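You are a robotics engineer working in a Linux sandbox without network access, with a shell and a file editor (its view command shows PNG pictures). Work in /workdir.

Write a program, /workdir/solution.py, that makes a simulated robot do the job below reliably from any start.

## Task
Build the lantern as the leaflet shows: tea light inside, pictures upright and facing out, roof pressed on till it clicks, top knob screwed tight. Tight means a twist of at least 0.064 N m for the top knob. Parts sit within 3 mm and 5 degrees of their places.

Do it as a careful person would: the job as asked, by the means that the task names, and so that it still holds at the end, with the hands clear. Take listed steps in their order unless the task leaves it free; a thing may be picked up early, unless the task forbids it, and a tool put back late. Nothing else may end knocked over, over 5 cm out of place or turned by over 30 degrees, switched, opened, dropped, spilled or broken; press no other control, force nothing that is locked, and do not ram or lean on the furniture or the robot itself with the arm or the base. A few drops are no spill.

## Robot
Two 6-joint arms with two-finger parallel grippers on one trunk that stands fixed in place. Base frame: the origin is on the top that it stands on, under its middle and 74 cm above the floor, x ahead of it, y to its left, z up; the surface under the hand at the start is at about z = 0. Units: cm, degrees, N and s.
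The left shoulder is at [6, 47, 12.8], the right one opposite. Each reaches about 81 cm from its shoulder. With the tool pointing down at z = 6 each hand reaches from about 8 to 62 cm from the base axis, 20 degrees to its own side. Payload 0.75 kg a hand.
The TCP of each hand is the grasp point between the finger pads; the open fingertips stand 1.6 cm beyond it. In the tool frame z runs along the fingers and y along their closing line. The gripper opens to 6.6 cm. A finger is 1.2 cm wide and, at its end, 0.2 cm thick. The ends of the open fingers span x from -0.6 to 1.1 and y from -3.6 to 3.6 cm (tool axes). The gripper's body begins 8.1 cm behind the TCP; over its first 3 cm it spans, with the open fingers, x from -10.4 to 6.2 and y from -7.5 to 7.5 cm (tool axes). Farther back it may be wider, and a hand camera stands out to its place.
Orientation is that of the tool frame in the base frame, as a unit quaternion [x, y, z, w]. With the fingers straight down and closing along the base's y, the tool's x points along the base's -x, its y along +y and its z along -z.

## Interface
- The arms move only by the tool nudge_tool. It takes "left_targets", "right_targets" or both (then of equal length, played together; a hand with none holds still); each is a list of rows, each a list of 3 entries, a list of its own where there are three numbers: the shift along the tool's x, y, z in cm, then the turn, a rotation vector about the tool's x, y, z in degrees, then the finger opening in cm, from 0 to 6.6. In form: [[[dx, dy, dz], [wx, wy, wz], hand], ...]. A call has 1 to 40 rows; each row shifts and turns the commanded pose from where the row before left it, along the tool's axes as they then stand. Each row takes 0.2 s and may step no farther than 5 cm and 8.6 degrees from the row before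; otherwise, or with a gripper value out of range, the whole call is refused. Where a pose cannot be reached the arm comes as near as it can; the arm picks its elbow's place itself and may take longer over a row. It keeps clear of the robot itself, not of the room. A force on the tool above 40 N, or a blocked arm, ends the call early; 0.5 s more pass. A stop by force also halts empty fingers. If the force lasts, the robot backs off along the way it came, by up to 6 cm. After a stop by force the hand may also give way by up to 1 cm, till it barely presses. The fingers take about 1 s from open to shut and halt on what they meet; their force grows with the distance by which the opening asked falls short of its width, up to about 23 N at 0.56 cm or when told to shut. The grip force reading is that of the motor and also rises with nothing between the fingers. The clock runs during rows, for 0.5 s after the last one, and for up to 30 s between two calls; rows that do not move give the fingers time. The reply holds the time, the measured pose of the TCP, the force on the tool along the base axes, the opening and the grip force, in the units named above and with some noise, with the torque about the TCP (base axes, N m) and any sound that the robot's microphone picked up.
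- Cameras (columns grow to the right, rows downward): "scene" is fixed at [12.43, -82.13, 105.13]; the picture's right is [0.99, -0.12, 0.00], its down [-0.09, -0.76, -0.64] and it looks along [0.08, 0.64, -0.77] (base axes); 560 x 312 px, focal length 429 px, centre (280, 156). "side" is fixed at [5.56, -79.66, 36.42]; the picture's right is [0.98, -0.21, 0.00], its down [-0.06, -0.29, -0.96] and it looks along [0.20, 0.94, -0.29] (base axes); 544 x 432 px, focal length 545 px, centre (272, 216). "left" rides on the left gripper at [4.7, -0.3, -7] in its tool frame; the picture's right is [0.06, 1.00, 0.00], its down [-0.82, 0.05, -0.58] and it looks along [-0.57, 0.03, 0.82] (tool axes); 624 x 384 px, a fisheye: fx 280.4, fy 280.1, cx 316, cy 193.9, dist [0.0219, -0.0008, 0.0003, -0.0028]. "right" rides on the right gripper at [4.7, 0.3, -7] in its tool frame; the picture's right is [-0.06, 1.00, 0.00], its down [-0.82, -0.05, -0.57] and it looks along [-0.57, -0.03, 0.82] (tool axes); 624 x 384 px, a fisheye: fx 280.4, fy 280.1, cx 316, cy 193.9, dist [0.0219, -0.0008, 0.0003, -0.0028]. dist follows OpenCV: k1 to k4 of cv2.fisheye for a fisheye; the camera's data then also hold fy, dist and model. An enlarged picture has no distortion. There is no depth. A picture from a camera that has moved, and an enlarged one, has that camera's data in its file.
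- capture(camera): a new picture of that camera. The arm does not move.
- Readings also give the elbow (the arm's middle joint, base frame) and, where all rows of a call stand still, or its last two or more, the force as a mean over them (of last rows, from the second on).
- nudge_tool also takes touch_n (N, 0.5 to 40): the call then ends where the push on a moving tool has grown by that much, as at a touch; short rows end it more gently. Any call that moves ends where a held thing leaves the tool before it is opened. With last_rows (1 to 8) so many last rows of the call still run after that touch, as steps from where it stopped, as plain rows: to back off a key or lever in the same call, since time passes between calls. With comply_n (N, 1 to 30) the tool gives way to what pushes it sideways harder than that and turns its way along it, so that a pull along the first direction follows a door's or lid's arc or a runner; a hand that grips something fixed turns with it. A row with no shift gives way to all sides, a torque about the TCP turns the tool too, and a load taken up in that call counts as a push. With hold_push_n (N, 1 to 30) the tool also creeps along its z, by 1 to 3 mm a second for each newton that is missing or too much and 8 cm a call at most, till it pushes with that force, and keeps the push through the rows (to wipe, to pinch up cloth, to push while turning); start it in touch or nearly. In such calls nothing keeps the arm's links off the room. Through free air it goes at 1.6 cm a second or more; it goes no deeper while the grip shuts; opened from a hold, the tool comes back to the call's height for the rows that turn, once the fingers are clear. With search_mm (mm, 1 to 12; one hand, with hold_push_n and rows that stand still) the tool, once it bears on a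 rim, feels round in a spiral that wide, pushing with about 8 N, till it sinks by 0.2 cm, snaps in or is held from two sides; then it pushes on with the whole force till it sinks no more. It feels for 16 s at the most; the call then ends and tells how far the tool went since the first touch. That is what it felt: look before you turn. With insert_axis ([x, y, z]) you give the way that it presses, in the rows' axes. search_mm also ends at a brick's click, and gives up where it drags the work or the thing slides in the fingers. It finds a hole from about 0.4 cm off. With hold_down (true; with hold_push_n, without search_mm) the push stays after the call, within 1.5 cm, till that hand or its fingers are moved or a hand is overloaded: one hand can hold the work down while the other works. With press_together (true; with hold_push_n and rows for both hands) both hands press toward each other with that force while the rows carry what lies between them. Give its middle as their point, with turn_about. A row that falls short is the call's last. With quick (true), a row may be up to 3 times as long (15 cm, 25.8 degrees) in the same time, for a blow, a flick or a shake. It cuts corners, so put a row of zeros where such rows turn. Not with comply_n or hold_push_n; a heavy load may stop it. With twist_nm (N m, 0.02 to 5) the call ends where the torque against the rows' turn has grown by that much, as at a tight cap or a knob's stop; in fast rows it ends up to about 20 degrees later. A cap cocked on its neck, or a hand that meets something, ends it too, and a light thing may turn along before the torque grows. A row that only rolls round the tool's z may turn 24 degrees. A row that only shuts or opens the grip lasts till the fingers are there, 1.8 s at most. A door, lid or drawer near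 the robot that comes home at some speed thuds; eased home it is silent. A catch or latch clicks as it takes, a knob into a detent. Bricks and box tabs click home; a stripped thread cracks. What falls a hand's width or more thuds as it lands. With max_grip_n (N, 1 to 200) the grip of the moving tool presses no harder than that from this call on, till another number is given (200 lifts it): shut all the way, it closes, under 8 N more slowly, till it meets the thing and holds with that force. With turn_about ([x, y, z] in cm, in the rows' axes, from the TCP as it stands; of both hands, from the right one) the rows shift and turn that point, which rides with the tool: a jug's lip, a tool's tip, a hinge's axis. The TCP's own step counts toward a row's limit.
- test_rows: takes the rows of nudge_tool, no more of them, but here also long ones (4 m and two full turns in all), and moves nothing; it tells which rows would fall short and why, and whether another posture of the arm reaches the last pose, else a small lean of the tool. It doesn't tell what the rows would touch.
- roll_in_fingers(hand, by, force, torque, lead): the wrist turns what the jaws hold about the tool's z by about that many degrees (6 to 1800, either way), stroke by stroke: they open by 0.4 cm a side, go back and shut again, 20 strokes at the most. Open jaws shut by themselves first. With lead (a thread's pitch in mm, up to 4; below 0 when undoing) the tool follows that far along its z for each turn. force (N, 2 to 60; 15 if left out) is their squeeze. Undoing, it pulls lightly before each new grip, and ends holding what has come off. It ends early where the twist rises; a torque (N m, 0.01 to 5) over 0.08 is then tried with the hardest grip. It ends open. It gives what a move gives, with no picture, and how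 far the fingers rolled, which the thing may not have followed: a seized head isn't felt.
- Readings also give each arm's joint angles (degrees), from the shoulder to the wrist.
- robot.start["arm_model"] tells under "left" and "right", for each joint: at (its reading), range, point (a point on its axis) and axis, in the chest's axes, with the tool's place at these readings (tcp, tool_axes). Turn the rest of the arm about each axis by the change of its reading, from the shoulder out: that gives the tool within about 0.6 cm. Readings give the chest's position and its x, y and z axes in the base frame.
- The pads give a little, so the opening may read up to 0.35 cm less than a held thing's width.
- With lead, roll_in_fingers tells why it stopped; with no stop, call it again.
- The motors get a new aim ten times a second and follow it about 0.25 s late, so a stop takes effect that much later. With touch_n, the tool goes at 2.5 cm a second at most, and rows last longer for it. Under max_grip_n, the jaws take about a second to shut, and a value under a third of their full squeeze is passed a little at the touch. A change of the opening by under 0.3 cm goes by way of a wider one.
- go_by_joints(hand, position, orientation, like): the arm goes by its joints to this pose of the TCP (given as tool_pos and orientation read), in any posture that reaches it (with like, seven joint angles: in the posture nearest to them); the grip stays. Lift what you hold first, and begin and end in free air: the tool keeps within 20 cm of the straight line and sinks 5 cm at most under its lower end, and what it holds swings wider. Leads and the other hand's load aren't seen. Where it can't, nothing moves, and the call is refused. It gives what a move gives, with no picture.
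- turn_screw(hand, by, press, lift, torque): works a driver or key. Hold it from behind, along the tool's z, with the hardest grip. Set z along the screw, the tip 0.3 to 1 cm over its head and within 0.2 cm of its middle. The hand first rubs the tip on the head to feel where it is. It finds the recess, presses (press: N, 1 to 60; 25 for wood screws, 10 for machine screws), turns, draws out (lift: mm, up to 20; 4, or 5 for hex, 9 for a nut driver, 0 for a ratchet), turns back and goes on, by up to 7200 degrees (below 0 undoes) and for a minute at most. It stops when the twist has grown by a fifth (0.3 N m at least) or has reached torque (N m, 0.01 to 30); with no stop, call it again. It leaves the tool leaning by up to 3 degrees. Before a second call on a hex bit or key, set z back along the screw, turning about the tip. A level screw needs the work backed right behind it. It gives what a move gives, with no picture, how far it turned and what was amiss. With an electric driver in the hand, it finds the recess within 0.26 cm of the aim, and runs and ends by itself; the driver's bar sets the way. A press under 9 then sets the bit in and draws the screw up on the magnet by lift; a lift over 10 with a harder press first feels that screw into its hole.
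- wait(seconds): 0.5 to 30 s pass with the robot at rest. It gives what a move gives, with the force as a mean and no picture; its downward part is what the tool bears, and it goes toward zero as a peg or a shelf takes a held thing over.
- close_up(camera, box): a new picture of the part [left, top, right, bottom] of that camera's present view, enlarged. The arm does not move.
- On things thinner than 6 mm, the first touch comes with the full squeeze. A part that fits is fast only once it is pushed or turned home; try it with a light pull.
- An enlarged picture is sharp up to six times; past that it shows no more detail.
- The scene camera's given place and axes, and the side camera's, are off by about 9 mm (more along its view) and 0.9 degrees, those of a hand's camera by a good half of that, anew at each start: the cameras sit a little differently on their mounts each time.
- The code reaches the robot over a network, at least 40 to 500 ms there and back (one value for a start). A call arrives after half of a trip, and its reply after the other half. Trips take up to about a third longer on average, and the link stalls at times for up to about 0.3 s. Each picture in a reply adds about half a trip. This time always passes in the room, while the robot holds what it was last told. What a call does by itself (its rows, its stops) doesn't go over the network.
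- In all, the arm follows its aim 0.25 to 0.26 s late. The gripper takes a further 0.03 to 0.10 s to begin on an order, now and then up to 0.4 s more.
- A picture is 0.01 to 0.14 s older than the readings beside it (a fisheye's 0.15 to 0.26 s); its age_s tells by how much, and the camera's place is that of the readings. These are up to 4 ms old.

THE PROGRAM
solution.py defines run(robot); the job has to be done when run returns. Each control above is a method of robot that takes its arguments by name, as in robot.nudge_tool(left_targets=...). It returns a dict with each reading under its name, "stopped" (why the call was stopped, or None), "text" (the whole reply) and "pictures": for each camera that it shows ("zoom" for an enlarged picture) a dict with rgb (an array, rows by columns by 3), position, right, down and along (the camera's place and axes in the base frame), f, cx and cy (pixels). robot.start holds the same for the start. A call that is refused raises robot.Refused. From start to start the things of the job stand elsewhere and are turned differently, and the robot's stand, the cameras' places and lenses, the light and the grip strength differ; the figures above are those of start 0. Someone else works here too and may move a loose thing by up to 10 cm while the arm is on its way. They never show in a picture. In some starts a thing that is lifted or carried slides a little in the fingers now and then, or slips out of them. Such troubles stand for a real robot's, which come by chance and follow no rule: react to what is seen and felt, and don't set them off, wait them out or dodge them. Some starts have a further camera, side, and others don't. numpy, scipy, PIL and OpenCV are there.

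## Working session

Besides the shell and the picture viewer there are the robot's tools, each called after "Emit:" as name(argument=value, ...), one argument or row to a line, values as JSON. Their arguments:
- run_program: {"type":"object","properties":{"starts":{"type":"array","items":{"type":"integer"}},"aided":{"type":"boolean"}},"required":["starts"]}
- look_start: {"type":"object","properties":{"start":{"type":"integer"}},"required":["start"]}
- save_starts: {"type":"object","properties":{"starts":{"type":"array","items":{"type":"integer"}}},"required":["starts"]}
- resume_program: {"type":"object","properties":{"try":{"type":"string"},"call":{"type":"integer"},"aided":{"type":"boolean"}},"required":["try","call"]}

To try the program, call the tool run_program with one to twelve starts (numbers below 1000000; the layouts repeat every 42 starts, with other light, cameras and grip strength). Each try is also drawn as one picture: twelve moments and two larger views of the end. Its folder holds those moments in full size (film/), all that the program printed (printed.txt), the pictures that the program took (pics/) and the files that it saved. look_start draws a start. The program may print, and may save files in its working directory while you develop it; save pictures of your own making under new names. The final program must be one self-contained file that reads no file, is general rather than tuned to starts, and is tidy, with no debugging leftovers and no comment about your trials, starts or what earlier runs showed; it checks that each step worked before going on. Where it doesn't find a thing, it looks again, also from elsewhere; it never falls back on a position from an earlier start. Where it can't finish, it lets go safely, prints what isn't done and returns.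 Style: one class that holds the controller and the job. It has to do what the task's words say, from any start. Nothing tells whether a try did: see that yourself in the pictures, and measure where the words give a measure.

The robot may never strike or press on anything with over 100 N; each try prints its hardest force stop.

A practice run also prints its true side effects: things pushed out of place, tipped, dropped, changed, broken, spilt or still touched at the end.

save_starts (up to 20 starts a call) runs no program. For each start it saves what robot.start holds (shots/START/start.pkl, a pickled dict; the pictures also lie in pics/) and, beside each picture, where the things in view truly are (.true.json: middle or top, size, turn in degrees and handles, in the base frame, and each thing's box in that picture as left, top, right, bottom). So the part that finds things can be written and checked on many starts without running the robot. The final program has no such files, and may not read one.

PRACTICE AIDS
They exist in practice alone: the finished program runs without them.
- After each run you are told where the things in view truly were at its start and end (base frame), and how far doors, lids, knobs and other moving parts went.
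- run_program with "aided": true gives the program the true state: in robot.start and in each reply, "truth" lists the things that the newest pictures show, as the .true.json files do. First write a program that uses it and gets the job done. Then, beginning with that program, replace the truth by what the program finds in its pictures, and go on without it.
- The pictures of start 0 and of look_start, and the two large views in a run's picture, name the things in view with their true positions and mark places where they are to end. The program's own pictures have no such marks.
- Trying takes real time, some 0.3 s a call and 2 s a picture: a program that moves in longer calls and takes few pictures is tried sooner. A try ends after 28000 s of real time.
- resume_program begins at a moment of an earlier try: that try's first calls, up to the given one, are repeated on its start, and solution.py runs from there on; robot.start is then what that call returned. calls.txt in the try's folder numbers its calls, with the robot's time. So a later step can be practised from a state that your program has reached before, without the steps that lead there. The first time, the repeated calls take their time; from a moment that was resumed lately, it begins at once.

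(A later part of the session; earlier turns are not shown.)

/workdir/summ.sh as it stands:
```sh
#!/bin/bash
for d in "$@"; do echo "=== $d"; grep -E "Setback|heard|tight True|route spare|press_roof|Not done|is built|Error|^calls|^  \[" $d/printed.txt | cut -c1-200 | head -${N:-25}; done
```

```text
truly, at the start (base frame, cm): electric tea light middle [4.5, -12.3, 2.0], turned -108.0 degrees; picture panel middle [24.5, 25.0, 4.4], turned -90.0 degrees; picture panel middle [24.5, 15.0, 4.4], turned -90.0 degrees; picture panel middle [24.5, -15.0, 4.4], turned -90.0 degrees; picture panel middle [24.5, -25.0, 4.4], turned -90.0 degrees; lantern roof middle [6.1, 29.7, 2.8], turned -11.0 degrees; top knob middle [7.6, 6.4, 1.7], turned 166.0 degrees; leaflet middle [41.2, -9.3, 13.3], turned -82.0 degrees; lantern frame middle [19.5, 0.0, 5.1], turned -90.0 degrees; stock carton middle [56.5, -54.0, 5.5], turned -85.0 degrees
truly, at the end (base frame, cm): electric tea light middle [19.6, 0.0, 3.8], turned -81.0 degrees; picture panel middle [19.5, 3.8, 5.8], turned 179.0 degrees; picture panel middle [23.3, -0.1, 5.8], turned 89.0 degrees; picture panel middle [19.5, -3.8, 5.8], turned -1.0 degrees; picture panel middle [15.7, 0.0, 5.8], turned -91.0 degrees; lantern roof middle [19.5, 0.0, 11.9], turned 89.0 degrees; top knob middle [19.5, 0.0, 15.4], turned -133.0 degrees; leaflet middle [41.2, -9.3, 13.3], turned -82.0 degrees; stock carton middle [56.5, -54.0, 5.5], turned -85.0 degrees; filament spool middle [56.5, 54.0, 3.3], turned 36.0 degrees
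  0.29 -0.04  0.23] lag [-0.02 -0.26  1.39] F [-1.4, 7.5, -5.7] 3.94
    st[668] -0.60 off [ 0.05 -0.22  5.8  -0.4  -0.19  0.14] lag [-0.06 -0.04  1.22] F [3.1, -10.5, 3.1] 3.94
    st[669] -0.36 off [-0.01 -0.08  5.5   0.05 -0.06  0.14] lag [-0.03 -0.05  1.15] F [2.5, -10.7, 2.6] 3.94
    st[670] -0.20 off [-0.02 -0.01  5.21  0.16  0.    0.15] lag [-0.02 -0.06  1.24] F [2.9, -10.9, 2.9] 3.94
## [670] stroke knob [ 0.01 -0.02  4.65 -0.28  0.24] tips [-0.02 -0.01  5.21] lag [-0.02 -0.06  1.24]
     twists 34 tips [-0.04 -0.02  5.13] tight True
   TRUE top knob [19.5, 0.0, 15.4] yaw -133.0 tilt 0
    st[674]  1.00 off [-0.04  0.16  0.61  0.58  0.14 -0.01] lag [ 0.03 -0.23  1.7 ] F [-1.2, 4.6, -4.5] 3.96
    st[675]  5.00 off [-0.06  0.22  6.48 -0.48 -0.13 -0.1 ] lag [ 0.05 -0.38  0.82] F [-4.2, 13.5, -7.2] 3.96
== checkpoint s9 call 675 clock 1079.0
   TRUE electric tea light [19.6, 0.0, 3.8] yaw -81.0 tilt 0
   TRUE picture panel [19.5, 3.8, 5.8] yaw 179.0 tilt 0
   TRUE picture panel [23.3, -0.1, 5.8] yaw 89.0 tilt 0
   TRUE picture panel [19.5, -3.8, 5.8] yaw -1.0 tilt 0
   TRUE picture panel [15.7, 0.0, 5.8] yaw -91.0 tilt 0
   TRUE lantern roof [19.5, 0.0, 11.9] yaw 89.0 tilt 0
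   TRUE top knob [19.5, 0.0, 15.4] yaw -133.0 tilt 0
   TRUE lantern frame [19.5, 0.0, 5.1] yaw -91.0 tilt 0
The lantern is built.
    nest [18.95 -0.14 -0.01  0.07 -0.12  0.06] [0.1  0.09 0.02]
    frame [19.06 -0.05 -0.01 -0.01 -0.   -0.18] [0.1  0.09 0.02]
    rack [23.87 19.88  0.01  0.08 -0.05  0.18] [0.1  0.1  0.02]
    rack [ 24.04 -20.17  -0.    -0.01   0.01   0.25] [0.12 0.09 0.02]
    panel [22.82 -0.18  1.77 -0.01 -0.    0.07] [0.12 0.1  0.04] 4.1 0.57
    panel [19.    3.65  1.77 -0.01  0.01 90.06] [0.11 0.12 0.04] 3.4 0.41
    panel [  15.16   -0.21    1.77    0.01   -0.02 -179.9 ] [0.12 0.11 0.04] 3.7 0.46
    panel [ 19.01  -4.01   1.77  -0.01  -0.01 -89.97] [0.11 0.12 0.04] 8.4 0.87
    tea light [18.97 -0.17  1.77 -0.01 -0.    0.07] [0.12 0.11 0.04]
    roof [19.02 -0.1   9.17  0.06 -0.02 -0.34] [0.1  0.08 0.02]
    top knob [19.03 -0.13 13.82 -0.25  0.19 60.94] [0.09 0.09 0.03]
    leaflet [ 30.75 -10.25   0.     0.     0.     7.  ] [1.   1.   0.02]
    left [-0.08 -0.18  0.71  0.5   1.44  1.58] [ 0.    0.25 -1.   -0.33  0.22 -0.  ] [-0. -0.  0.  0. -0. -0.] [ 4.97 -1.05 -7.46]
    right [ 1.75  0.74  0.32 -3.9   0.76  4.03] [ 0.   -0.08 -0.64  0.72  0.23  0.  ] [-0.01  0.01 -0.01  0.    0.01 -0.02] [ 5.03  0.67 -6.53]
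calls 677 pictures 121 cpu 53 clock 1091.0

start 11: the program ran to its end; ended at 992 s after 612 calls; force stops 0; side effects: none; picture: runs/030_start11/film.png
truly, at the start (base frame, cm): electric tea light middle [30.3, 5.3, 2.0], turned 16.0 degrees; picture panel middle [19.5, 30.0, 4.4], turned -90.0 degrees; picture panel middle [19.5, 20.0, 4.4], turned -90.0 degrees; picture panel middle [19.5, -10.0, 4.4], turned -90.0 degrees; picture panel middle [19.5, -20.0, 4.4], turned -90.0 degrees; lantern roof middle [8.5, 20.6, 2.8], turned -84.0 degrees; top knob middle [25.1, -2.2, 1.7], turned 30.0 degrees; leaflet middle [47.4, 2.9, 13.3], turned -95.0 degrees; lantern frame middle [14.5, 5.0, 5.1], turned -90.0 degrees
truly, at the end (base frame, cm): electric tea light middle [14.5, 4.9, 3.8], turned 19.0 degrees; picture panel middle [18.3, 4.9, 5.8], turned 90.0 degrees; picture panel middle [14.5, 8.8, 5.8], turned 180.0 degrees; picture panel middle [14.6, 1.2, 5.8], turned 0.0 degrees; picture panel middle [10.7, 4.9, 5.8], turned -90.0 degrees; lantern roof middle [14.6, 5.0, 11.9], turned -90.0 degrees; top knob middle [14.6, 5.0, 15.4], turned -106.0 degrees; stock carton middle [51.5, -49.0, 5.5], turned -85.0 degrees; lantern frame middle [14.6, 5.0, 5.1], turned -90.0 degrees; filament spool middle [51.5, 59.0, 3.3], turned 36.0 degrees
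6] F [0.3, -2.2, 1.3] 3.97
    st[572] -0.20 off [ 0.03 -0.05  5.33 -0.32 -0.16 -0.24] lag [-0.1   0.29  0.48] F [0.0, -2.3, 3.2] 3.97
    st[573] -0.20 off [ 0.03 -0.08  5.25 -0.32 -0.16 -0.24] lag [-0.1   0.33  0.36] F [0.2, -2.9, 4.5] 3.97
    st[574] -0.20 off [ 0.05 -0.09  5.13 -0.48 -0.12 -0.14] lag [-0.13  0.35  0.29] F [-0.3, -1.5, 4.0] 3.97
## [574] stroke knob [-0.02 -0.    4.73 -0.24  0.31] tips [ 0.05 -0.09  5.13] lag [-0.13  0.35  0.29]
     twists 2 2 2 5 5 4 3 -1 4 9 2 0 4 4 2 5 0 0 4 4 3 0 10 3 4 5 7 3 7 13 9 16 tips [0.08 0.01 4.81] tight True
   TRUE top knob [14.6, 5.0, 15.4] yaw -106.0 tilt 0
    st[609]  1.00 off [-0.07  0.34  0.19  1.01  0.23  0.  ] lag [-0.07  0.01  1.24] F [-1.0, 6.8, -5.6] 3.97
    st[610]  5.00 off [-0.07 -0.09  5.12  0.85  0.15  0.05] lag [-0.03  0.25  1.31] F [-0.9, 4.2, -5.4] 3.97
== checkpoint s9 call 610 clock 979.4
   TRUE electric tea light [14.5, 4.9, 3.8] yaw 19.0 tilt 0
   TRUE picture panel [18.3, 4.9, 5.8] yaw 90.0 tilt 0
   TRUE picture panel [14.5, 8.8, 5.8] yaw 180.0 tilt 0
   TRUE picture panel [14.6, 1.2, 5.8] yaw 0.0 tilt 0
   TRUE picture panel [10.7, 4.9, 5.8] yaw -90.0 tilt 0
   TRUE lantern roof [14.6, 5.0, 11.9] yaw -90.0 tilt 0
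   TRUE top knob [14.6, 5.0, 15.4] yaw -106.0 tilt 0
   TRUE lantern frame [14.6, 5.0, 5.1] yaw -90.0 tilt 0
The lantern is built.
    nest [14.93  4.77 -0.04 -0.1  -0.19 -0.25] [0.11 0.09 0.02]
    frame [15.01  4.87 -0.05 -0.16 -0.03 -0.43] [0.11 0.09 0.02]
    rack [20.1  24.84  0.   -0.08 -0.03 -0.35] [0.12 0.1  0.02]
    rack [ 19.99 -13.36   0.04   0.21   0.04  -0.34] [0.12 0.11 0.02]
    panel [14.95  8.64  1.72 -0.15  0.1  89.88] [0.11 0.13 0.04] 4.1 0.08
    panel [18.8   4.76  1.74 -0.16 -0.03 -0.07] [0.12 0.11 0.04] 3.0 0.09
    panel [ 11.17   4.78   1.73  -0.05   0.26 179.82] [0.12 0.11 0.04] 3.2 0.55
    panel [ 14.99   0.92   1.74  -0.1   -0.15 -90.14] [0.11 0.12 0.04] 3.4 0.49
    tea light [14.96  4.83  1.73 -0.16 -0.03 -0.23] [0.12 0.11 0.04]
    roof [15.    4.86  9.21 -0.2   0.11 -0.12] [0.11 0.09 0.02]
    top knob [14.99  4.88 13.94 -0.37  0.5  52.17] [0.09 0.1  0.03]
    leaflet [38.25  4.    0.    0.    0.   -5.  ] [1.   1.   0.02]
    left [ 0.23  0.77  0.45 -0.3  -1.85 -4.21] [ 0.   -0.6  -0.53 -0.05 -0.1   0.  ] [ 0.  0. -0.  0. -0.  0.] [ 4.96 -0.38 -6.87]
    right [-1.17 -0.02 -0.61  2.32 -0.95  3.74] [ 0.   -0.22  1.01  1.17  0.29 -0.  ] [-0.01 -0.02 -0.01  0.04  0.04 -0.08] [ 4.53  0.54 -6.48]
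calls 612 pictures 108 cpu 48 clock 991.9

start 12: the program ran to its end; ended at 885 s after 632 calls; force stops 0; side effects: none; picture: runs/030_start12/film.png
truly, at the start (base frame, cm): electric tea light middle [9.2, -10.9, 2.0], turned -69.0 degrees; picture panel middle [24.5, 25.0, 4.4], turned -90.0 degrees; picture panel middle [24.5, 15.0, 4.4], turned -90.0 degrees; picture panel middle [24.5, -15.0, 4.4], turned -90.0 degrees; picture panel middle [24.5, -25.0, 4.4], turned -90.0 degrees; lantern roof middle [6.6, 31.5, 2.8], turned 100.0 degrees; top knob middle [29.2, -4.7, 1.7], turned 31.0 degrees; leaflet middle [47.8, -2.2, 13.3], turned -84.0 degrees; lantern frame middle [19.5, 0.0, 5.1], turned -90.0 degrees
truly, at the end (base frame, cm): electric tea light middle [19.4, 0.0, 3.8], turned -68.0 degrees; picture panel middle [23.3, -0.1, 5.8], turned 89.0 degrees; picture panel middle [19.6, 3.8, 5.8], turned 179.0 degrees; picture panel middle [19.5, -3.8, 5.8], turned -1.0 degrees; picture panel middle [15.8, 0.1, 5.8], turned -91.0 degrees; lantern roof middle [19.5, 0.0, 11.9], turned 180.0 degrees; top knob middle [19.5, 0.0, 15.4], turned 25.0 degrees; stock carton middle [56.5, -54.0, 5.5], turned -85.0 degrees; filament spool middle [56.5, 54.0, 3.3], turned 36.0 degrees
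3 -0.2   0.44] F [-3.4, 11.8, -3.5] 3.99
    st[596] -0.37 off [ 0.01 -0.07  5.54 -0.25 -0.08  0.34] lag [-0.01 -0.11  0.35] F [1.7, -5.8, 4.3] 3.99
    st[597] -0.20 off [ 0.01 -0.07  5.25 -0.25 -0.08  0.37] lag [-0.01 -0.08  0.43] F [0.1, -1.6, 1.8] 3.99
    st[598] -0.20 off [ 0.02  0.01  5.18 -0.1  -0.12 -0.13] lag [-0.03 -0.11  0.3 ] F [-1.6, 7.2, -1.6] 3.99
## [598] stroke knob [-0.01 -0.01  4.74 -0.42 -0.1 ] tips [0.02 0.01 5.18] lag [-0.03 -0.11  0.3 ]
     twists 1 5 2 2 5 1 2 1 5 2 5 2 5 3 5 1 0 1 1 4 2 0 3 3 4 11 10 16 tips [ 0.02 -0.09  5.03] tight True
   TRUE top knob [19.5, 0.0, 15.4] yaw 25.0 tilt 0
    st[629]  1.00 off [-0.03  0.13  0.5   0.49  0.13 -0.19] lag [ 0.   -0.17  0.89] F [-2.1, 7.3, -4.4] 3.96
    st[630]  5.00 off [-0.04  0.07  5.98 -0.   -0.03 -0.26] lag [ 0.03 -0.19  0.42] F [-3.7, 11.6, -6.2] 3.96
== checkpoint s9 call 630 clock 873.7
   TRUE electric tea light [19.4, 0.0, 3.8] yaw -68.0 tilt 0
   TRUE picture panel [23.3, -0.1, 5.8] yaw 89.0 tilt 0
   TRUE picture panel [19.6, 3.8, 5.8] yaw 179.0 tilt 0
   TRUE picture panel [19.5, -3.8, 5.8] yaw -1.0 tilt 0
   TRUE picture panel [15.8, 0.1, 5.8] yaw -91.0 tilt 0
   TRUE lantern roof [19.5, 0.0, 11.9] yaw 180.0 tilt 0
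   TRUE top knob [19.5, 0.0, 15.4] yaw 25.0 tilt 0
   TRUE lantern frame [19.5, 0.0, 5.1] yaw -91.0 tilt 0
The lantern is built.
    nest [19.36 -0.09 -0.03  0.13 -0.18  0.61] [0.1  0.09 0.02]
    frame [19.36 -0.03 -0.02  0.01 -0.08  0.47] [0.1  0.09 0.02]
    rack [24.16 19.95  0.01 -0.04 -0.04  0.49] [0.11 0.09 0.02]
    rack [ 24.56 -20.05   0.02   0.07   0.06   0.55] [0.11 0.1  0.02]
    panel [19.36  3.75  1.76 -0.05 -0.07 90.69] [0.11 0.12 0.04] 4.1 0.53
    panel [23.23 -0.    1.76  0.01 -0.08  0.75] [0.12 0.11 0.04] 3.6 0.51
    panel [  15.57   -0.08    1.75    0.12    0.02 -179.24] [0.12 0.11 0.04] 4.1 0.72
    panel [ 19.44  -3.85   1.76   0.07  -0.05 -89.26] [0.11 0.12 0.04] 4.5 0.58
    tea light [19.41 -0.07  1.76  0.01 -0.08  0.61] [0.12 0.11 0.04]
    roof [19.34 -0.07  9.17  0.16 -0.06  0.84] [0.1  0.09 0.02]
    top knob [19.32 -0.09 13.91 -0.31 -0.24 60.85] [0.09 0.1  0.03]
    leaflet [39. -2.  0.  0.  0.  7.] [1.   1.   0.02]
    left [-1.33 -0.56  0.12  2.33  1.14  0.11] [ 0.    0.07  0.33 -0.03 -0.21 -0.  ] [-0. -0.  0.  0. -0. -0.] [ 4.33  0.03 -6.88]
    right [-0.98 -1.61  1.12  3.35 -0.22  0.48] [ 0.    0.37 -0.27  0.98  0.58 -0.  ] [-0.   -0.02 -0.02  0.05  0.02 -0.04] [ 4.2   0.36 -5.52]
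calls 632 pictures 110 cpu 49 clock 885.3

start 13: the program ran to its end; ended at 956 s after 606 calls; force stops 0; side effects: none; picture: runs/030_start13/film.png
truly, at the start (base frame, cm): electric tea light middle [32.5, 33.7, 2.0], turned 142.0 degrees; picture panel middle [24.5, 25.0, 4.4], turned -90.0 degrees; picture panel middle [24.5, 15.0, 4.4], turned -90.0 degrees; picture panel middle [24.5, -15.0, 4.4], turned -90.0 degrees; picture panel middle [24.5, -25.0, 4.4], turned -90.0 degrees; lantern roof middle [2.2, 22.2, 2.8], turned 155.0 degrees; top knob middle [32.6, 11.2, 1.7], turned -38.0 degrees; lantern frame middle [19.5, 0.0, 5.1], turned -90.0 degrees; leaflet middle [51.1, -5.0, 13.3], turned -89.0 degrees; filament spool middle [56.5, 54.0, 3.3], turned 36.0 degrees
truly, at the end (base frame, cm): electric tea light middle [19.6, 0.1, 3.8], turned 142.0 degrees; picture panel middle [19.6, 3.8, 5.8], turned 179.0 degrees; picture panel middle [23.3, 0.0, 5.8], turned 89.0 degrees; picture panel middle [19.5, -3.8, 5.8], turned -1.0 degrees; picture panel middle [15.7, 0.1, 5.8], turned -91.0 degrees; lantern roof middle [19.5, 0.0, 11.9], turned 179.0 degrees; top knob middle [19.5, 0.0, 15.4], turned 34.0 degrees; stock carton middle [56.5, -54.0, 5.5], turned -85.0 degrees; filament spool middle [56.5, 54.0, 3.3], turned 36.0 degrees
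 -0.01  0.11  0.51] lag [-0.2  -0.19  0.88] F [0.0, 2.3, 1.1] 3.96
    st[582] -0.41 off [ 0.02 -0.03  5.61 -0.2  -0.    0.37] lag [-0.25 -0.11  0.75] F [1.1, -5.4, 3.8] 3.96
    st[583] -0.25 off [ 0.08 -0.04  5.37 -0.18 -0.26  0.03] lag [-0.32 -0.09  0.74] F [0.3, -3.5, 4.2] 3.96
    st[584] -0.20 off [ 0.07  0.03  5.1  -0.08 -0.2   0.05] lag [-0.35 -0.14  0.82] F [1.7, -5.2, 3.7] 3.96
## [584] stroke knob [-0.02 -0.01  4.72 -0.08  0.17] tips [0.07 0.03 5.1 ] lag [-0.35 -0.14  0.82]
     twists 0 5 4 3 0 0 5 2 6 3 1 4 0 13 11 11 tips [ 0.02 -0.03  4.95] tight True
   TRUE top knob [19.5, 0.0, 15.4] yaw 34.0 tilt 0
    st[603]  1.00 off [-0.08  0.17  0.56  0.49  0.19 -0.33] lag [-0.3  -0.23  1.3 ] F [-2.4, 9.6, -3.6] 3.99
    st[604]  5.00 off [-0.11  0.15  5.96  0.08  0.13 -0.09] lag [-0.22 -0.3   0.9 ] F [-4.2, 13.5, -6.2] 3.99
== checkpoint s9 call 604 clock 947.0
   TRUE electric tea light [19.6, 0.1, 3.8] yaw 142.0 tilt 0
   TRUE picture panel [19.6, 3.8, 5.8] yaw 179.0 tilt 0
   TRUE picture panel [23.3, 0.0, 5.8] yaw 89.0 tilt 0
   TRUE picture panel [19.5, -3.8, 5.8] yaw -1.0 tilt 0
   TRUE picture panel [15.7, 0.1, 5.8] yaw -91.0 tilt 0
   TRUE lantern roof [19.5, 0.0, 11.9] yaw 179.0 tilt 0
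   TRUE top knob [19.5, 0.0, 15.4] yaw 34.0 tilt 0
   TRUE lantern frame [19.5, 0.0, 5.1] yaw -91.0 tilt 0
The lantern is built.
    nest [19.66  0.13 -0.02  0.09 -0.17  0.31] [0.12 0.1  0.02]
    frame [19.77  0.28 -0.03  0.05 -0.05  0.19] [0.12 0.1  0.02]
    rack [24.47 20.17  0.01  0.01 -0.09  0.35] [0.12 0.12 0.02]
    rack [ 24.87 -19.86   0.02  -0.02   0.06   0.62] [0.13 0.1  0.02]
    panel [23.53  0.22  1.75  0.05 -0.05  0.38] [0.13 0.11 0.04] 4.0 0.53
    panel [19.65  4.02  1.75  0.   -0.08 90.33] [0.11 0.13 0.04] 3.2 0.35
    panel [  15.84    0.16    1.74    0.08    0.08 -179.58] [0.13 0.11 0.04] 3.7 0.57
    panel [ 19.71  -3.65   1.74   0.08   0.   -89.68] [0.11 0.13 0.04] 4.6 0.63
    tea light [19.69  0.18  1.75  0.05 -0.05  0.36] [0.13 0.11 0.04]
    roof [19.71  0.18  9.12  0.06 -0.04 -0.06] [0.12 0.09 0.02]
    top knob [19.69  0.16 13.84 -0.04  0.1  61.18] [0.1  0.11 0.03]
    leaflet [42. -5.  0.  0.  0. -1.] [1.   1.   0.02]
    left [ 1.01  0.55 -0.06 -3.49  0.1   1.12] [ 0.   -0.02 -0.76  0.46 -0.01  0.  ] [-0. -0.  0.  0. -0.  0.] [ 4.22 -0.63 -7.26]
    right [ 0.84 -0.25 -0.28 -1.15 -1.21 -0.91] [ 0.    0.69 -0.12  0.1   0.02  0.  ] [ 0.    0.01  0.02  0.   -0.01 -0.  ] [ 4.38  0.21 -6.43]
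calls 606 pictures 113 cpu 47 clock 956.3

start 14: the program ran to its end; ended at 538 s after 368 calls; force stops 0; side effects: none; picture: runs/030_start14/film.png
truly, at the start (base frame, cm): electric tea light middle [44.8, 20.7, 2.0], turned 35.0 degrees; picture panel middle [29.5, 30.0, 4.4], turned -90.0 degrees; picture panel middle [29.5, 20.0, 4.4], turned -90.0 degrees; picture panel middle [29.5, -10.0, 4.4], turned -90.0 degrees; picture panel middle [29.5, -20.0, 4.4], turned -90.0 degrees; lantern roof middle [14.9, 31.5, 2.8], turned -102.0 degrees; top knob middle [21.3, -8.2, 1.7], turned -65.0 degrees; lantern frame middle [24.5, 5.0, 5.1], turned -90.0 degrees; leaflet middle [53.9, -8.9, 13.3], turned -99.0 degrees
truly, at the end (base frame, cm): electric tea light middle [24.5, 6.1, 4.3], turned 24.0 degrees; picture panel middle [29.5, 30.0, 4.4], turned -90.0 degrees; picture panel middle [22.2, 20.2, 0.2], turned -99.0 degrees; picture panel middle [29.5, -10.0, 4.4], turned -90.0 degrees; picture panel middle [29.5, -20.0, 4.4], turned -90.0 degrees; lantern roof middle [14.9, 31.5, 2.8], turned -102.0 degrees; top knob middle [21.3, -8.2, 1.7], turned -65.0 degrees; lantern frame middle [24.5, 6.0, 5.6], turned -91.0 degrees; stock carton middle [61.5, -49.0, 5.5], turned -85.0 degrees
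  0.13] lag [-0.11 -0.04 -0.46] F [1.5, -0.1, 3.1] 0.18
    st[354] -0.23 off [-0.12  0.04  2.46  0.15  0.09  0.09] lag [-0.15 -0.04 -0.56] F [1.2, 1.0, 3.4] 0.18
    st[355] -0.20 off [-0.1   0.07  2.25  0.14  0.1   0.11] lag [-0.16 -0.01 -0.55] F [1.6, 0.2, 2.7] 0.18
    st[356] -0.30 off [0.   0.03 1.91 0.13 0.1  0.13] lag [-0.11 -0.01 -0.51] F [1.1, 0.8, 3.7] 0.18
    st[357] -0.30 off [0.01 0.02 1.64 0.12 0.1  0.15] lag [-0.08 -0.01 -0.53] F [1.5, 0.9, 4.2] 0.18
    st[358] -0.30 off [ 0.07  0.15  1.33  0.19  0.06 -0.52] lag [-0.01  0.11 -0.52] F [-0.8, -0.5, 3.1] 0.18
    st[359] -0.30 off [ 0.12  0.13  1.12  0.09 -0.24 -0.34] lag [ 0.04  0.18 -0.61] F [-0.2, 0.5, 5.6] 0.18
    st[360] -0.30 off [-0.06  0.36  1.09  0.76  0.13  0.21] lag [-0.04  0.38 -0.87] F [-0.6, -0.3, 8.5] 0.18
    st[361] -0.30 off [-0.19  0.43  1.06  0.9   0.44  0.31] lag [-0.13  0.49 -1.12] F [0.6, 0.8, 13.0] 0.19
    st[362] -0.30 off [-0.25  0.45  1.05  0.92  0.57  0.44] lag [-0.2   0.57 -1.41] F [-1.2, 1.3, 17.8] 0.19
    st[365]  1.00 off [-0.38  0.3   0.1   0.96  1.33  0.01] lag [ 0.26 -0.12  0.43] F [2.2, -1.2, -4.3] 2.27
    st[366]  5.00 off [-0.07  0.1   5.16  0.34  0.64 -0.06] lag [ 0.17 -0.12  0.4 ] F [0.1, -1.1, -5.5] 2.27
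Not done: panel, panel, panel, panel, roof, top knob, tightening
    nest [24.35  5.    0.05  0.05 -0.11  0.27] [0.18 0.13 0.02]
    frame [24.46  5.11 -0.03 -0.07  0.12  0.14] [0.18 0.13 0.02]
    rack [ 29.49 -14.89   0.01   0.02  -0.02   0.35] [0.21 0.13 0.02]
    rack [29.29 25.21  0.02  0.03 -0.06  0.33] [0.18 0.14 0.02]
    panel [  29.55  -19.95    0.42    0.13    0.1  -179.5 ] [0.22 0.13 0.03] 4.2 0.5
    panel [  29.47   -9.96    0.41   -0.24    0.15 -179.63] [0.2  0.13 0.03] 8.5 0.88
    panel [  29.37   20.32    0.35   -0.66   -0.37 -179.35] [0.5  0.5  0.02] 1.9 0.27
    panel [  29.28   30.18    0.42    0.12    0.07 -179.68] [0.19 0.15 0.04] 2.7 0.25
    tea light [24.47  5.11  1.75 -0.07  0.12  0.14] [0.19 0.14 0.04]
    roof [ 14.65  31.62   0.01  -0.    -0.01 -11.48] [0.21 0.15 0.02]
    top knob [21.16 -8.43 -0.    0.   -0.   -0.  ] [0.21 0.16 0.02]
    leaflet [45.  -6.5  0.   0.   0.  -9. ] [1.   1.   0.02]
    left [-0.42 -1.33  0.84  1.85 -1.   -3.47] [ 0.    0.26  0.12  0.39 -0.18  0.  ] [ 0.    0.    0.   -0.01 -0.   -0.  ] [ 4.5  -0.28 -7.07]
    right [ 1.04  0.81 -0.34 -2.61 -0.32 -4.61] [ 0.   -0.22 -0.06  0.19 -0.33  0.  ] [ 0.   -0.02  0.01  0.04 -0.01 -0.04] [ 4.2   0.11 -6.31]
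calls 368 pictures 80 cpu 29 clock 537.4

start 15: the program ran to its end; ended at 994 s after 639 calls; force stops 0; side effects: none; picture: runs/030_start15/film.png
truly, at the start (base frame, cm): electric tea light middle [12.4, -2.4, 2.0], turned 140.0 degrees; picture panel middle [29.5, 30.0, 4.4], turned -90.0 degrees; picture panel middle [29.5, 20.0, 4.4], turned -90.0 degrees; picture panel middle [29.5, -10.0, 4.4], turned -90.0 degrees; picture panel middle [29.5, -20.0, 4.4], turned -90.0 degrees; lantern roof middle [16.6, 32.3, 2.8], turned 116.0 degrees; top knob middle [12.5, 7.5, 1.7], turned -150.0 degrees; lantern frame middle [24.5, 5.0, 5.1], turned -90.0 degrees; leaflet middle [55.3, 2.5, 13.3], turned -76.0 degrees
truly, at the end (base frame, cm): electric tea light middle [24.5, 5.0, 3.8], turned 69.0 degrees; picture panel middle [24.6, 8.7, 5.8], turned 180.0 degrees; picture panel middle [28.4, 4.9, 5.8], turned 90.0 degrees; picture panel middle [24.6, 1.2, 5.8], turned 0.0 degrees; picture panel middle [20.8, 5.0, 5.8], turned -90.0 degrees; lantern roof middle [24.5, 5.0, 11.9], turned 90.0 degrees; top knob middle [24.5, 5.0, 15.4], turned -132.0 degrees; lantern frame middle [24.5, 5.0, 5.1], turned -90.0 degrees
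.1   0.39] F [2.0, -5.7, 3.7] 3.96
    st[602] -0.37 off [ 0.06 -0.16  5.39 -0.64 -0.2  -0.28] lag [-0.2   0.09  0.44] F [1.5, -4.8, 3.5] 3.96
    st[603] -0.20 off [ 0.09 -0.12  5.35 -0.47 -0.23  0.29] lag [-0.26  0.14  0.29] F [1.4, -2.7, 3.5] 3.96
    st[604] -0.20 off [ 0.08  0.    5.05 -0.28 -0.1   0.3 ] lag [-0.27  0.04  0.39] F [1.3, -3.8, 3.4] 3.96
## [604] stroke knob [-0.01 -0.01  4.76  0.14 -0.23] tips [0.08 0.   5.05] lag [-0.27  0.04  0.39]
     twists 2 0 0 8 1 2 7 8 2 4 3 3 6 6 4 4 7 3 2 8 2 3 7 7 7 10 16 10 15 tips [-0.04 -0.05  4.93] tight True
   TRUE top knob [24.5, 5.0, 15.4] yaw -132.0 tilt 0
    st[636]  1.00 off [-0.08  0.19  0.31  0.52  0.37 -0.96] lag [-0.11 -0.1   1.05] F [-4.1, 8.6, -3.4] 3.95
    st[637]  5.00 off [-0.03 -0.01  5.61  0.34 -0.06 -0.68] lag [-0.11 -0.01  0.75] F [-4.5, 10.1, -6.5] 3.95
== checkpoint s9 call 637 clock 981.8
   TRUE electric tea light [24.5, 5.0, 3.8] yaw 69.0 tilt 0
   TRUE picture panel [24.6, 8.7, 5.8] yaw 180.0 tilt 0
   TRUE picture panel [28.4, 4.9, 5.8] yaw 90.0 tilt 0
   TRUE picture panel [24.6, 1.2, 5.8] yaw 0.0 tilt 0
   TRUE picture panel [20.8, 5.0, 5.8] yaw -90.0 tilt 0
   TRUE lantern roof [24.5, 5.0, 11.9] yaw 90.0 tilt 0
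   TRUE top knob [24.5, 5.0, 15.4] yaw -132.0 tilt 0
   TRUE lantern frame [24.5, 5.0, 5.1] yaw -90.0 tilt 0
The lantern is built.
    nest [24.54  5.02  0.01  0.08 -0.34 -0.18] [0.1  0.09 0.02]
    frame [24.69  5.14 -0.02  0.01 -0.16 -0.55] [0.1  0.09 0.02]
    rack [29.63 25.08  0.   -0.03  0.03 -0.38] [0.11 0.1  0.02]
    rack [ 29.41 -14.9    0.01   0.02   0.05  -0.32] [0.11 0.1  0.02]
    panel [28.44  5.03  1.77  0.01 -0.16 -0.35] [0.11 0.11 0.04] 4.1 0.45
    panel [24.61  8.86  1.76 -0.12 -0.14 89.55] [0.11 0.12 0.04] 4.5 0.5
    panel [ 20.76   5.12   1.75  -0.26  -0.01 179.61] [0.11 0.11 0.04] 4.1 0.51
    panel [ 24.54   1.22   1.76   0.14  -0.12 -90.41] [0.11 0.11 0.04] 4.6 0.54
    tea light [24.6   5.06  1.76  0.01 -0.16 -0.26] [0.11 0.11 0.04]
    roof [24.62  5.07  9.17 -0.18 -0.14 -0.41] [0.1  0.09 0.02]
    top knob [24.6   5.08 13.93 -0.11 -0.24 68.98] [0.08 0.1  0.03]
    leaflet [45.75  1.    0.    0.    0.   11.  ] [1.   1.   0.02]
    left [-0.4  -0.72  0.33  1.09 -0.89  0.  ] [ 0.   -0.05  0.43  0.09 -0.1  -0.  ] [-0. -0.  0.  0. -0. -0.] [ 4.77  0.33 -6.78]
    right [-1.28 -0.16  1.01  3.66 -0.11 -1.46] [ 0.   -0.54 -0.4   0.52  0.64  0.  ] [ 0.    0.01 -0.04  0.02  0.03 -0.03] [ 5.16  0.63 -7.21]
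calls 639 pictures 112 cpu 52 clock 993.7
```

```bash
cd /workdir; ./summ.sh runs/030_*
```

```text
=== runs/030_start10
       raise RuntimeError(f"the {thing.name} is not where it was")
   RuntimeError: the tea light is not where it was
Setback: the tea light is not where it was
  route spare right -0.5
  route spare left -1.1
  route spare left -1.5
  [353] nudge_tool: None heard: snap
     twists 34 tips [-0.04 -0.02  5.13] tight True
The lantern is built.
calls 677 pictures 121 cpu 53 clock 1091.0
=== runs/030_start11
       raise RuntimeError(f"the {thing.name} is not where it was")
   RuntimeError: the tea light is not where it was
Setback: the tea light is not where it was
  [322] nudge_tool: None heard: snap
     twists 2 2 2 5 5 4 3 -1 4 9 2 0 4 4 2 5 0 0 4 4 3 0 10 3 4 5 7 3 7 13 9 16 tips [0.08 0.01 4.81] tight True
The lantern is built.
calls 612 pictures 108 cpu 48 clock 991.9
=== runs/030_start12
  [320] nudge_tool: None heard: snap
     twists 1 5 2 2 5 1 2 1 5 2 5 2 5 3 5 1 0 1 1 4 2 0 3 3 4 11 10 16 tips [ 0.02 -0.09  5.03] tight True
The lantern is built.
calls 632 pictures 110 cpu 49 clock 885.3
=== runs/030_start13
  [300] nudge_tool: None heard: snap
  [345] nudge_tool: None heard: pop
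## [361] press_roof
  [373] nudge_tool: None heard: snap
  [414] nudge_tool: None heard: pop
## [415] press_roof
  [425] nudge_tool: None heard: snap
     twists 0 5 4 3 0 0 5 2 6 3 1 4 0 13 11 11 tips [ 0.02 -0.03  4.95] tight True
The lantern is built.
calls 606 pictures 113 cpu 47 clock 956.3
=== runs/030_start14
       raise RuntimeError(f"the {thing.name} sticks above its seat")
   RuntimeError: the panel sticks above its seat
Setback: the panel sticks above its seat
       raise RuntimeError(f"the {arm.name} arm can't reach")
   RuntimeError: the left arm can't reach
Setback: the left arm can't reach
       raise RuntimeError(f"the {arm.name} arm can't reach")
   RuntimeError: the left arm can't reach
Setback: the left arm can't reach
       raise RuntimeError(f"the {arm.name} arm can't reach")
   RuntimeError: the left arm can't reach
Setback: the left arm can't reach
       raise RuntimeError(f"the {arm.name} arm can't reach")
   RuntimeError: the left arm can't reach
Setback: the left arm can't reach
       raise RuntimeError(f"the {arm.name} arm can't reach")
   RuntimeError: the left arm can't reach
Setback: the left arm can't reach
       raise RuntimeError(f"the {arm.name} arm can't reach")
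   RuntimeError: the left arm can't reach
Setback: the left arm can't reach
       raise RuntimeError(f"the {arm.name} arm can't reach")
   RuntimeError: the left arm can't reach
Setback: the left arm can't reach
Not done: panel, panel, panel, panel, roof, top knob, tightening
=== runs/030_start15
       raise RuntimeError(f"the {thing.name} is not where it was")
   RuntimeError: the tea light is not where it was
Setback: the tea light is not where it was
  [324] nudge_tool: None heard: snap
     twists 2 0 0 8 1 2 7 8 2 4 3 3 6 6 4 4 7 3 2 8 2 3 7 7 7 10 16 10 15 tips [-0.04 -0.05  4.93] tight True
The lantern is built.
calls 639 pictures 112 cpu 52 clock 993.7
=== runs/030_start3
  [329] nudge_tool: None heard: snap
       raise RuntimeError(f"the {thing.name} is not where it was")
   RuntimeError: the top knob is not where it was
Setback: the top knob is not where it was
  [382] nudge_tool: None heard: pop
## [395] press_roof
  [407] nudge_tool: None heard: snap
     twists 3 2 1 4 4 0 1 4 1 3 4 4 6 2 8 2 0 5 4 3 6 5 1 5 1 0 4 11 15 13 tips [-0.09 -0.03  5.05] tight True
The lantern is built.
calls 627 pictures 114 cpu 45 clock 1124.6
=== runs/030_start4
       raise RuntimeError("the frame or the panels can't be made out")
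   RuntimeError: the frame or the panels can't be made out
Setback: the frame or the panels can't be made out
   TypeError: unsupported operand type(s) for -: 'float' and 'NoneType'
TypeError: unsupported operand type(s) for -: 'float' and 'NoneType'
calls 50 pictures 24 cpu 13 clock 175.3
=== runs/030_start6
       raise RuntimeError(f"the {thing.name} is not where it was")
   RuntimeError: the roof is not where it was
Setback: the roof is not where it was
  [313] nudge_tool: None heard: snap
  [410] nudge_tool: None heard: thud
       raise RuntimeError("the top knob has come off")
   RuntimeError: the top knob has come off
Setback: the top knob has come off
     twists 5 5 2 1 3 5 3 5 2 2 5 6 7 5 4 4 4 4 1 4 2 -2 4 2 4 12 15 11 tips [0.11 0.01 5.03] tight True
The lantern is built.
calls 679 pictures 123 cpu 53 clock 1085.2
=== runs/030_start7
  route spare left -2.8
       raise RuntimeError(f"the {thing.name} does not go in")
   RuntimeError: the tea light does not go in
Setback: the tea light does not go in
  route spare left -1.0
       raise RuntimeError(f"the {thing.name} does not go in")
   RuntimeError: the tea light does not go in
Setback: the tea light does not go in
  [818] nudge_tool: None heard: snap
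  [863] nudge_tool: None heard: pop
## [876] press_roof
  [887] nudge_tool: None heard: snap
     twists 1 2 4 4 3 6 8 6 1 1 4 5 2 8 4 3 5 5 1 6 0 1 2 3 5 2 4 5 7 9 11 16 tips [-0.01 -0.1   4.82] tight True
The lantern is built.
calls 1116 pictures 195 cpu 70 clock 1311.9
=== runs/030_start8
  [332] nudge_tool: None heard: snap
  [379] nudge_tool: None heard: pop
## [391] press_roof
  [405] nudge_tool: None heard: snap
     twists 28 tips [-0.04  0.07  4.97] tight True
The lantern is built.
calls 633 pictures 117 cpu 46 clock 927.0
=== runs/030_start9
  [312] nudge_tool: None heard: snap
  route spare left -1.1
  route spare left -1.1
  [614] nudge_tool: None heard: pop
## [615] press_roof
  [626] nudge_tool: None heard: snap
     twists 2 6 13 10 11 17 10 16 tips [0.05 0.07 5.1 ] tight True
The lantern is built.
calls 654 pictures 117 cpu 52 clock 1018.6
```

```bash
cd /workdir && grep -vE "^    st|TRUE" runs/030_start4/printed.txt | grep -E "look_out|frame|nest" | head -40 | cut -c1-160; ls runs/030_start4/ov | head -30
```

```text
## [0] look_out left [14. 14. 25.]
## [2] look_out left [26. 16. 22.]
## [4] look_out left [28. 26. 23.]
## [6] look_out left [16. 28. 26.]
## [8] look_out right [ 14. -14.  25.]
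## [10] look_out right [ 26. -16.  22.]
## [12] look_out right [ 28. -26.  23.]
## [14] look_out right [ 16. -28.  26.]
## [16] look_out left [20. 26. 24.]
## [18] look_out right [ 20. -26.  24.]
## [20] look_out left [24. 34. 24.]
## [23] look_out right [ 24. -34.  24.]
## [26] look_out left [16. 14. 24.]
## [28] look_out right [ 16. -14.  24.]
## [30] look_out left [28. 14. 22.]
## [32] look_out right [ 28. -14.  22.]
## [34] look_out left [14. 14. 25.]
## [36] look_out right [ 14. -14.  25.]
## [38] look_out left [26. 16. 22.]
## [40] look_out right [ 26. -16.  22.]
## [42] look_out left [28. 26. 23.]
## [44] look_out right [ 28. -26.  23.]
## [46] look_out left [16. 28. 26.]
## [48] look_out right [ 16. -28.  26.]
       raise RuntimeError("the frame or the panels can't be made out")
   RuntimeError: the frame or the panels can't be made out
Setback: the frame or the panels can't be made out
       ceiling = 21 if norm((arm.pose - self.frame.pose)[:2, 3]) < 10 else 14
    ceiling = 21 if norm((arm.pose - self.frame.pose)[:2, 3]) < 10 else 14
0002_left.jpg
0004_left.jpg
0006_left.jpg
0008_left.jpg
0010_right.jpg
0012_right.jpg
0014_right.jpg
0016_right.jpg
0018_left.jpg
0020_right.jpg
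0023_left.jpg
0026_right.jpg
0028_left.jpg
0030_right.jpg
0032_left.jpg
0034_right.jpg
0036_left.jpg
0038_right.jpg
0040_left.jpg
0042_right.jpg
0044_left.jpg
0046_right.jpg
0048_left.jpg
0050_right.jpg
```

```bash
cd /workdir && grep -nE "^##|Setback|W\[|TRUE.*(frame|panel)" runs/030_start14/printed.txt | sed -n '17,200p' | grep -v "29.5, -\|29.5, 30" | cut -c1-170 | head -70
```

```text
77:## [23] grasp tea light left at [44.47 21.37  0.    0.   -0.01  0.  ] grip [  0.35   0.     2.36   0.   180.     0.  ]
101:   W[47] tea light True [-0.26 -0.06 10.9  -0.46  0.75 -0.5 ] hand [0.44 0.   2.09] [ -0.78   0.4  -57.29]
102:## [47] line_up
117:   W[57] tea light True [-0.27 -0.1   1.14  0.04  0.18 -0.09] hand [0.45 0.01 2.08] [ -0.73   0.33 -57.29]
126:## [66] line_up
133:   W[68] tea light True [-0.1   0.22  0.59  1.16  0.35  0.31] hand [0.45 0.01 2.07] [ -0.7    0.3  -57.29]
142:## [77] line_up
149:   W[79] tea light True [-0.15  0.31  1.09  0.72  0.34  0.14] hand [0.45 0.01 2.07] [ -0.68   0.28 -57.29]
165:   W[90] tea light True [ 0.06 -0.07  1.06 -0.35 -0.09  0.17] hand [0.45 0.01 2.06] [ -0.67   0.28 -57.29]
175:## [100] line_up
182:   W[102] tea light True [-0.12  0.25  0.65  1.22  0.54  0.35] hand [0.45 0.01 2.06] [ -0.66   0.26 -57.29]
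191:## [111] line_up
198:   W[113] tea light True [-0.17  0.39  0.78  0.99  0.6   0.04] hand [0.45 0.01 2.06] [ -0.62   0.29 -57.29]
214:   W[124] tea light True [-0.08 -0.02  1.26 -0.45 -0.15 -0.09] hand [0.47 0.01 2.07] [ -0.57   0.28 -57.29]
224:## [134] line_up
231:   W[136] tea light True [-0.13  0.2   0.56  2.91  0.01  0.03] hand [0.45 0.04 2.08] [ -0.2   -1.81 -57.27]
242:   W[142] tea light True [-0.08 -0.07  1.23  0.57  0.51  0.08] hand [0.46 0.05 2.08] [ -0.51  -2.63 -57.23]
253:## [153] line_up
260:   W[155] tea light True [-0.1   0.19  0.95  1.22  0.67  0.05] hand [0.46 0.06 2.07] [ -0.72  -2.91 -57.22]
272:## [167] line_up
279:   W[169] tea light True [-0.19  0.25  0.85  0.81  0.37  0.05] hand [0.46 0.06 2.08] [ -0.73  -2.91 -57.22]
285:## [175] line_up
300:   W[185] tea light True [ 0.08 -0.11  1.3  -0.85 -0.39 -0.09] hand [0.46 0.06 2.09] [ -0.79  -2.84 -57.22]
309:## [194] line_up
316:   W[196] tea light True [-0.08  0.21  0.71  0.79  0.56 -0.14] hand [0.45 0.05 2.08] [ -0.86  -2.7  -57.23]
326:## [206] line_up
333:   W[208] tea light True [-0.17  0.37  0.85  0.86  0.66  0.43] hand [0.45 0.05 2.08] [ -0.87  -2.58 -57.23]
350:   W[220] tea light True [ 0.08 -0.38  1.31 -1.01 -0.65  0.01] hand [0.46 0.05 2.1 ] [ -0.77  -2.51 -57.24]
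361:## [231] leave [-0.06 -0.28  0.13 -0.44 -0.19  0.05]
370:   W[236] tea light False [-0.06 -0.28  0.13 -0.44 -0.19  0.05] hand [ 0.61 -0.39 10.87] [  0.45  -0.4  -57.29]
374:   TRUE picture panel [29.5, 20.0, 4.4] yaw -90.0 tilt 0
379:   TRUE lantern frame [24.5, 7.1, 5.7] yaw -90.0 tilt 8
380:## [236] grasp panel left at [  29.37   20.34    0.41   -0.05   -0.1  -179.53] grip [  0.     0.65   7.96 127.28 127.28  -0.  ]
407:   W[260] panel True [-0.24 -0.17 11.34 -0.66  0.07  0.06] hand [-0.65  0.01  7.86] [  0.2   -0.09 -57.3 ]
408:## [260] line_up
420:   W[267] panel True [ 0.13  0.04  8.73  0.29 -0.79  0.21] hand [-0.05 -0.11  7.8 ] [ -1.06  -0.46 -57.28]
426:## [273] line_up
437:   W[279] panel True [ 0.16 -0.2   8.68 -0.4   0.06  0.17] hand [-0.05  0.02  7.88] [ -0.85  -0.38 -57.29]
443:## [285] line_up
454:   W[291] panel True [-0.29 -1.1   9.05 -4.48 -0.19 -1.8 ] hand [-0.95 -0.06  7.64] [  3.12  -0.19 -57.21]
465:   W[297] panel True [ 0.02 -0.16  8.85 -0.39 -0.34  0.17] hand [-0.96 -0.05  7.68] [  3.11  -0.31 -57.21]
475:## [307] line_up
481:   W[309] panel True [ 0.59 -0.08  8.23 -7.39  0.43  3.71] hand [-1.64  0.62  7.84] [ 11.87  -0.69 -56.05]
492:   W[315] panel True [-0.58 -0.54  8.84 -0.96  0.66 -2.27] hand [-2.04  0.02  7.44] [ 12.47  -0.01 -55.92]
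504:   W[322] panel True [ 0.07  0.03  8.69 -0.02  0.05  0.54] hand [-2.03  0.02  7.47] [ 12.36  -0.35 -55.95]
518:   W[331] panel True [  0.07  -1.07   7.45 -10.6   -0.53   0.05] hand [-3.17  0.1   6.91] [ 22.7   -0.6  -52.61]
521:## [334] leave [ 0.16 -0.2   6.84 -3.49 -0.38  0.11]
536:Setback: the panel sticks above its seat
540:   TRUE picture panel [28.5, 4.7, 12.8] yaw 90.0 tilt 15
545:   TRUE lantern frame [24.6, 5.8, 6.1] yaw -91.0 tilt 16
557:   TRUE picture panel [28.4, 4.8, 16.8] yaw 90.0 tilt 14
562:   TRUE lantern frame [24.5, 6.0, 5.6] yaw -91.0 tilt 7
569:   W[341] panel True [  1.9   -3.07  10.96 -15.95  -3.9    1.21] hand [-4.19  0.42  7.  ] [ 31.51  -1.56 -47.83]
570:## [341] line_up
587:Setback: the left arm can't reach
591:   TRUE picture panel [29.6, 2.7, 16.7] yaw 88.0 tilt 17
596:   TRUE lantern frame [24.5, 6.0, 5.6] yaw -91.0 tilt 7
607:   TRUE picture panel [29.6, 2.7, 16.7] yaw 88.0 tilt 17
612:   TRUE lantern frame [24.5, 6.0, 5.6] yaw -91.0 tilt 7
626:Setback: the left arm can't reach
630:   TRUE picture panel [29.6, 2.7, 16.7] yaw 88.0 tilt 17
635:   TRUE lantern frame [24.5, 6.0, 5.6] yaw -91.0 tilt 7
646:   TRUE picture panel [29.6, 2.7, 16.6] yaw 88.0 tilt 17
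651:   TRUE lantern frame [24.5, 6.0, 5.6] yaw -91.0 tilt 7
665:Setback: the left arm can't reach
669:   TRUE picture panel [29.6, 2.7, 16.6] yaw 88.0 tilt 17
674:   TRUE lantern frame [24.5, 6.0, 5.6] yaw -91.0 tilt 7
685:   TRUE picture panel [29.6, 2.7, 16.6] yaw 88.0 tilt 17
690:   TRUE lantern frame [24.5, 6.0, 5.6] yaw -91.0 tilt 7
704:Setback: the left arm can't reach
```

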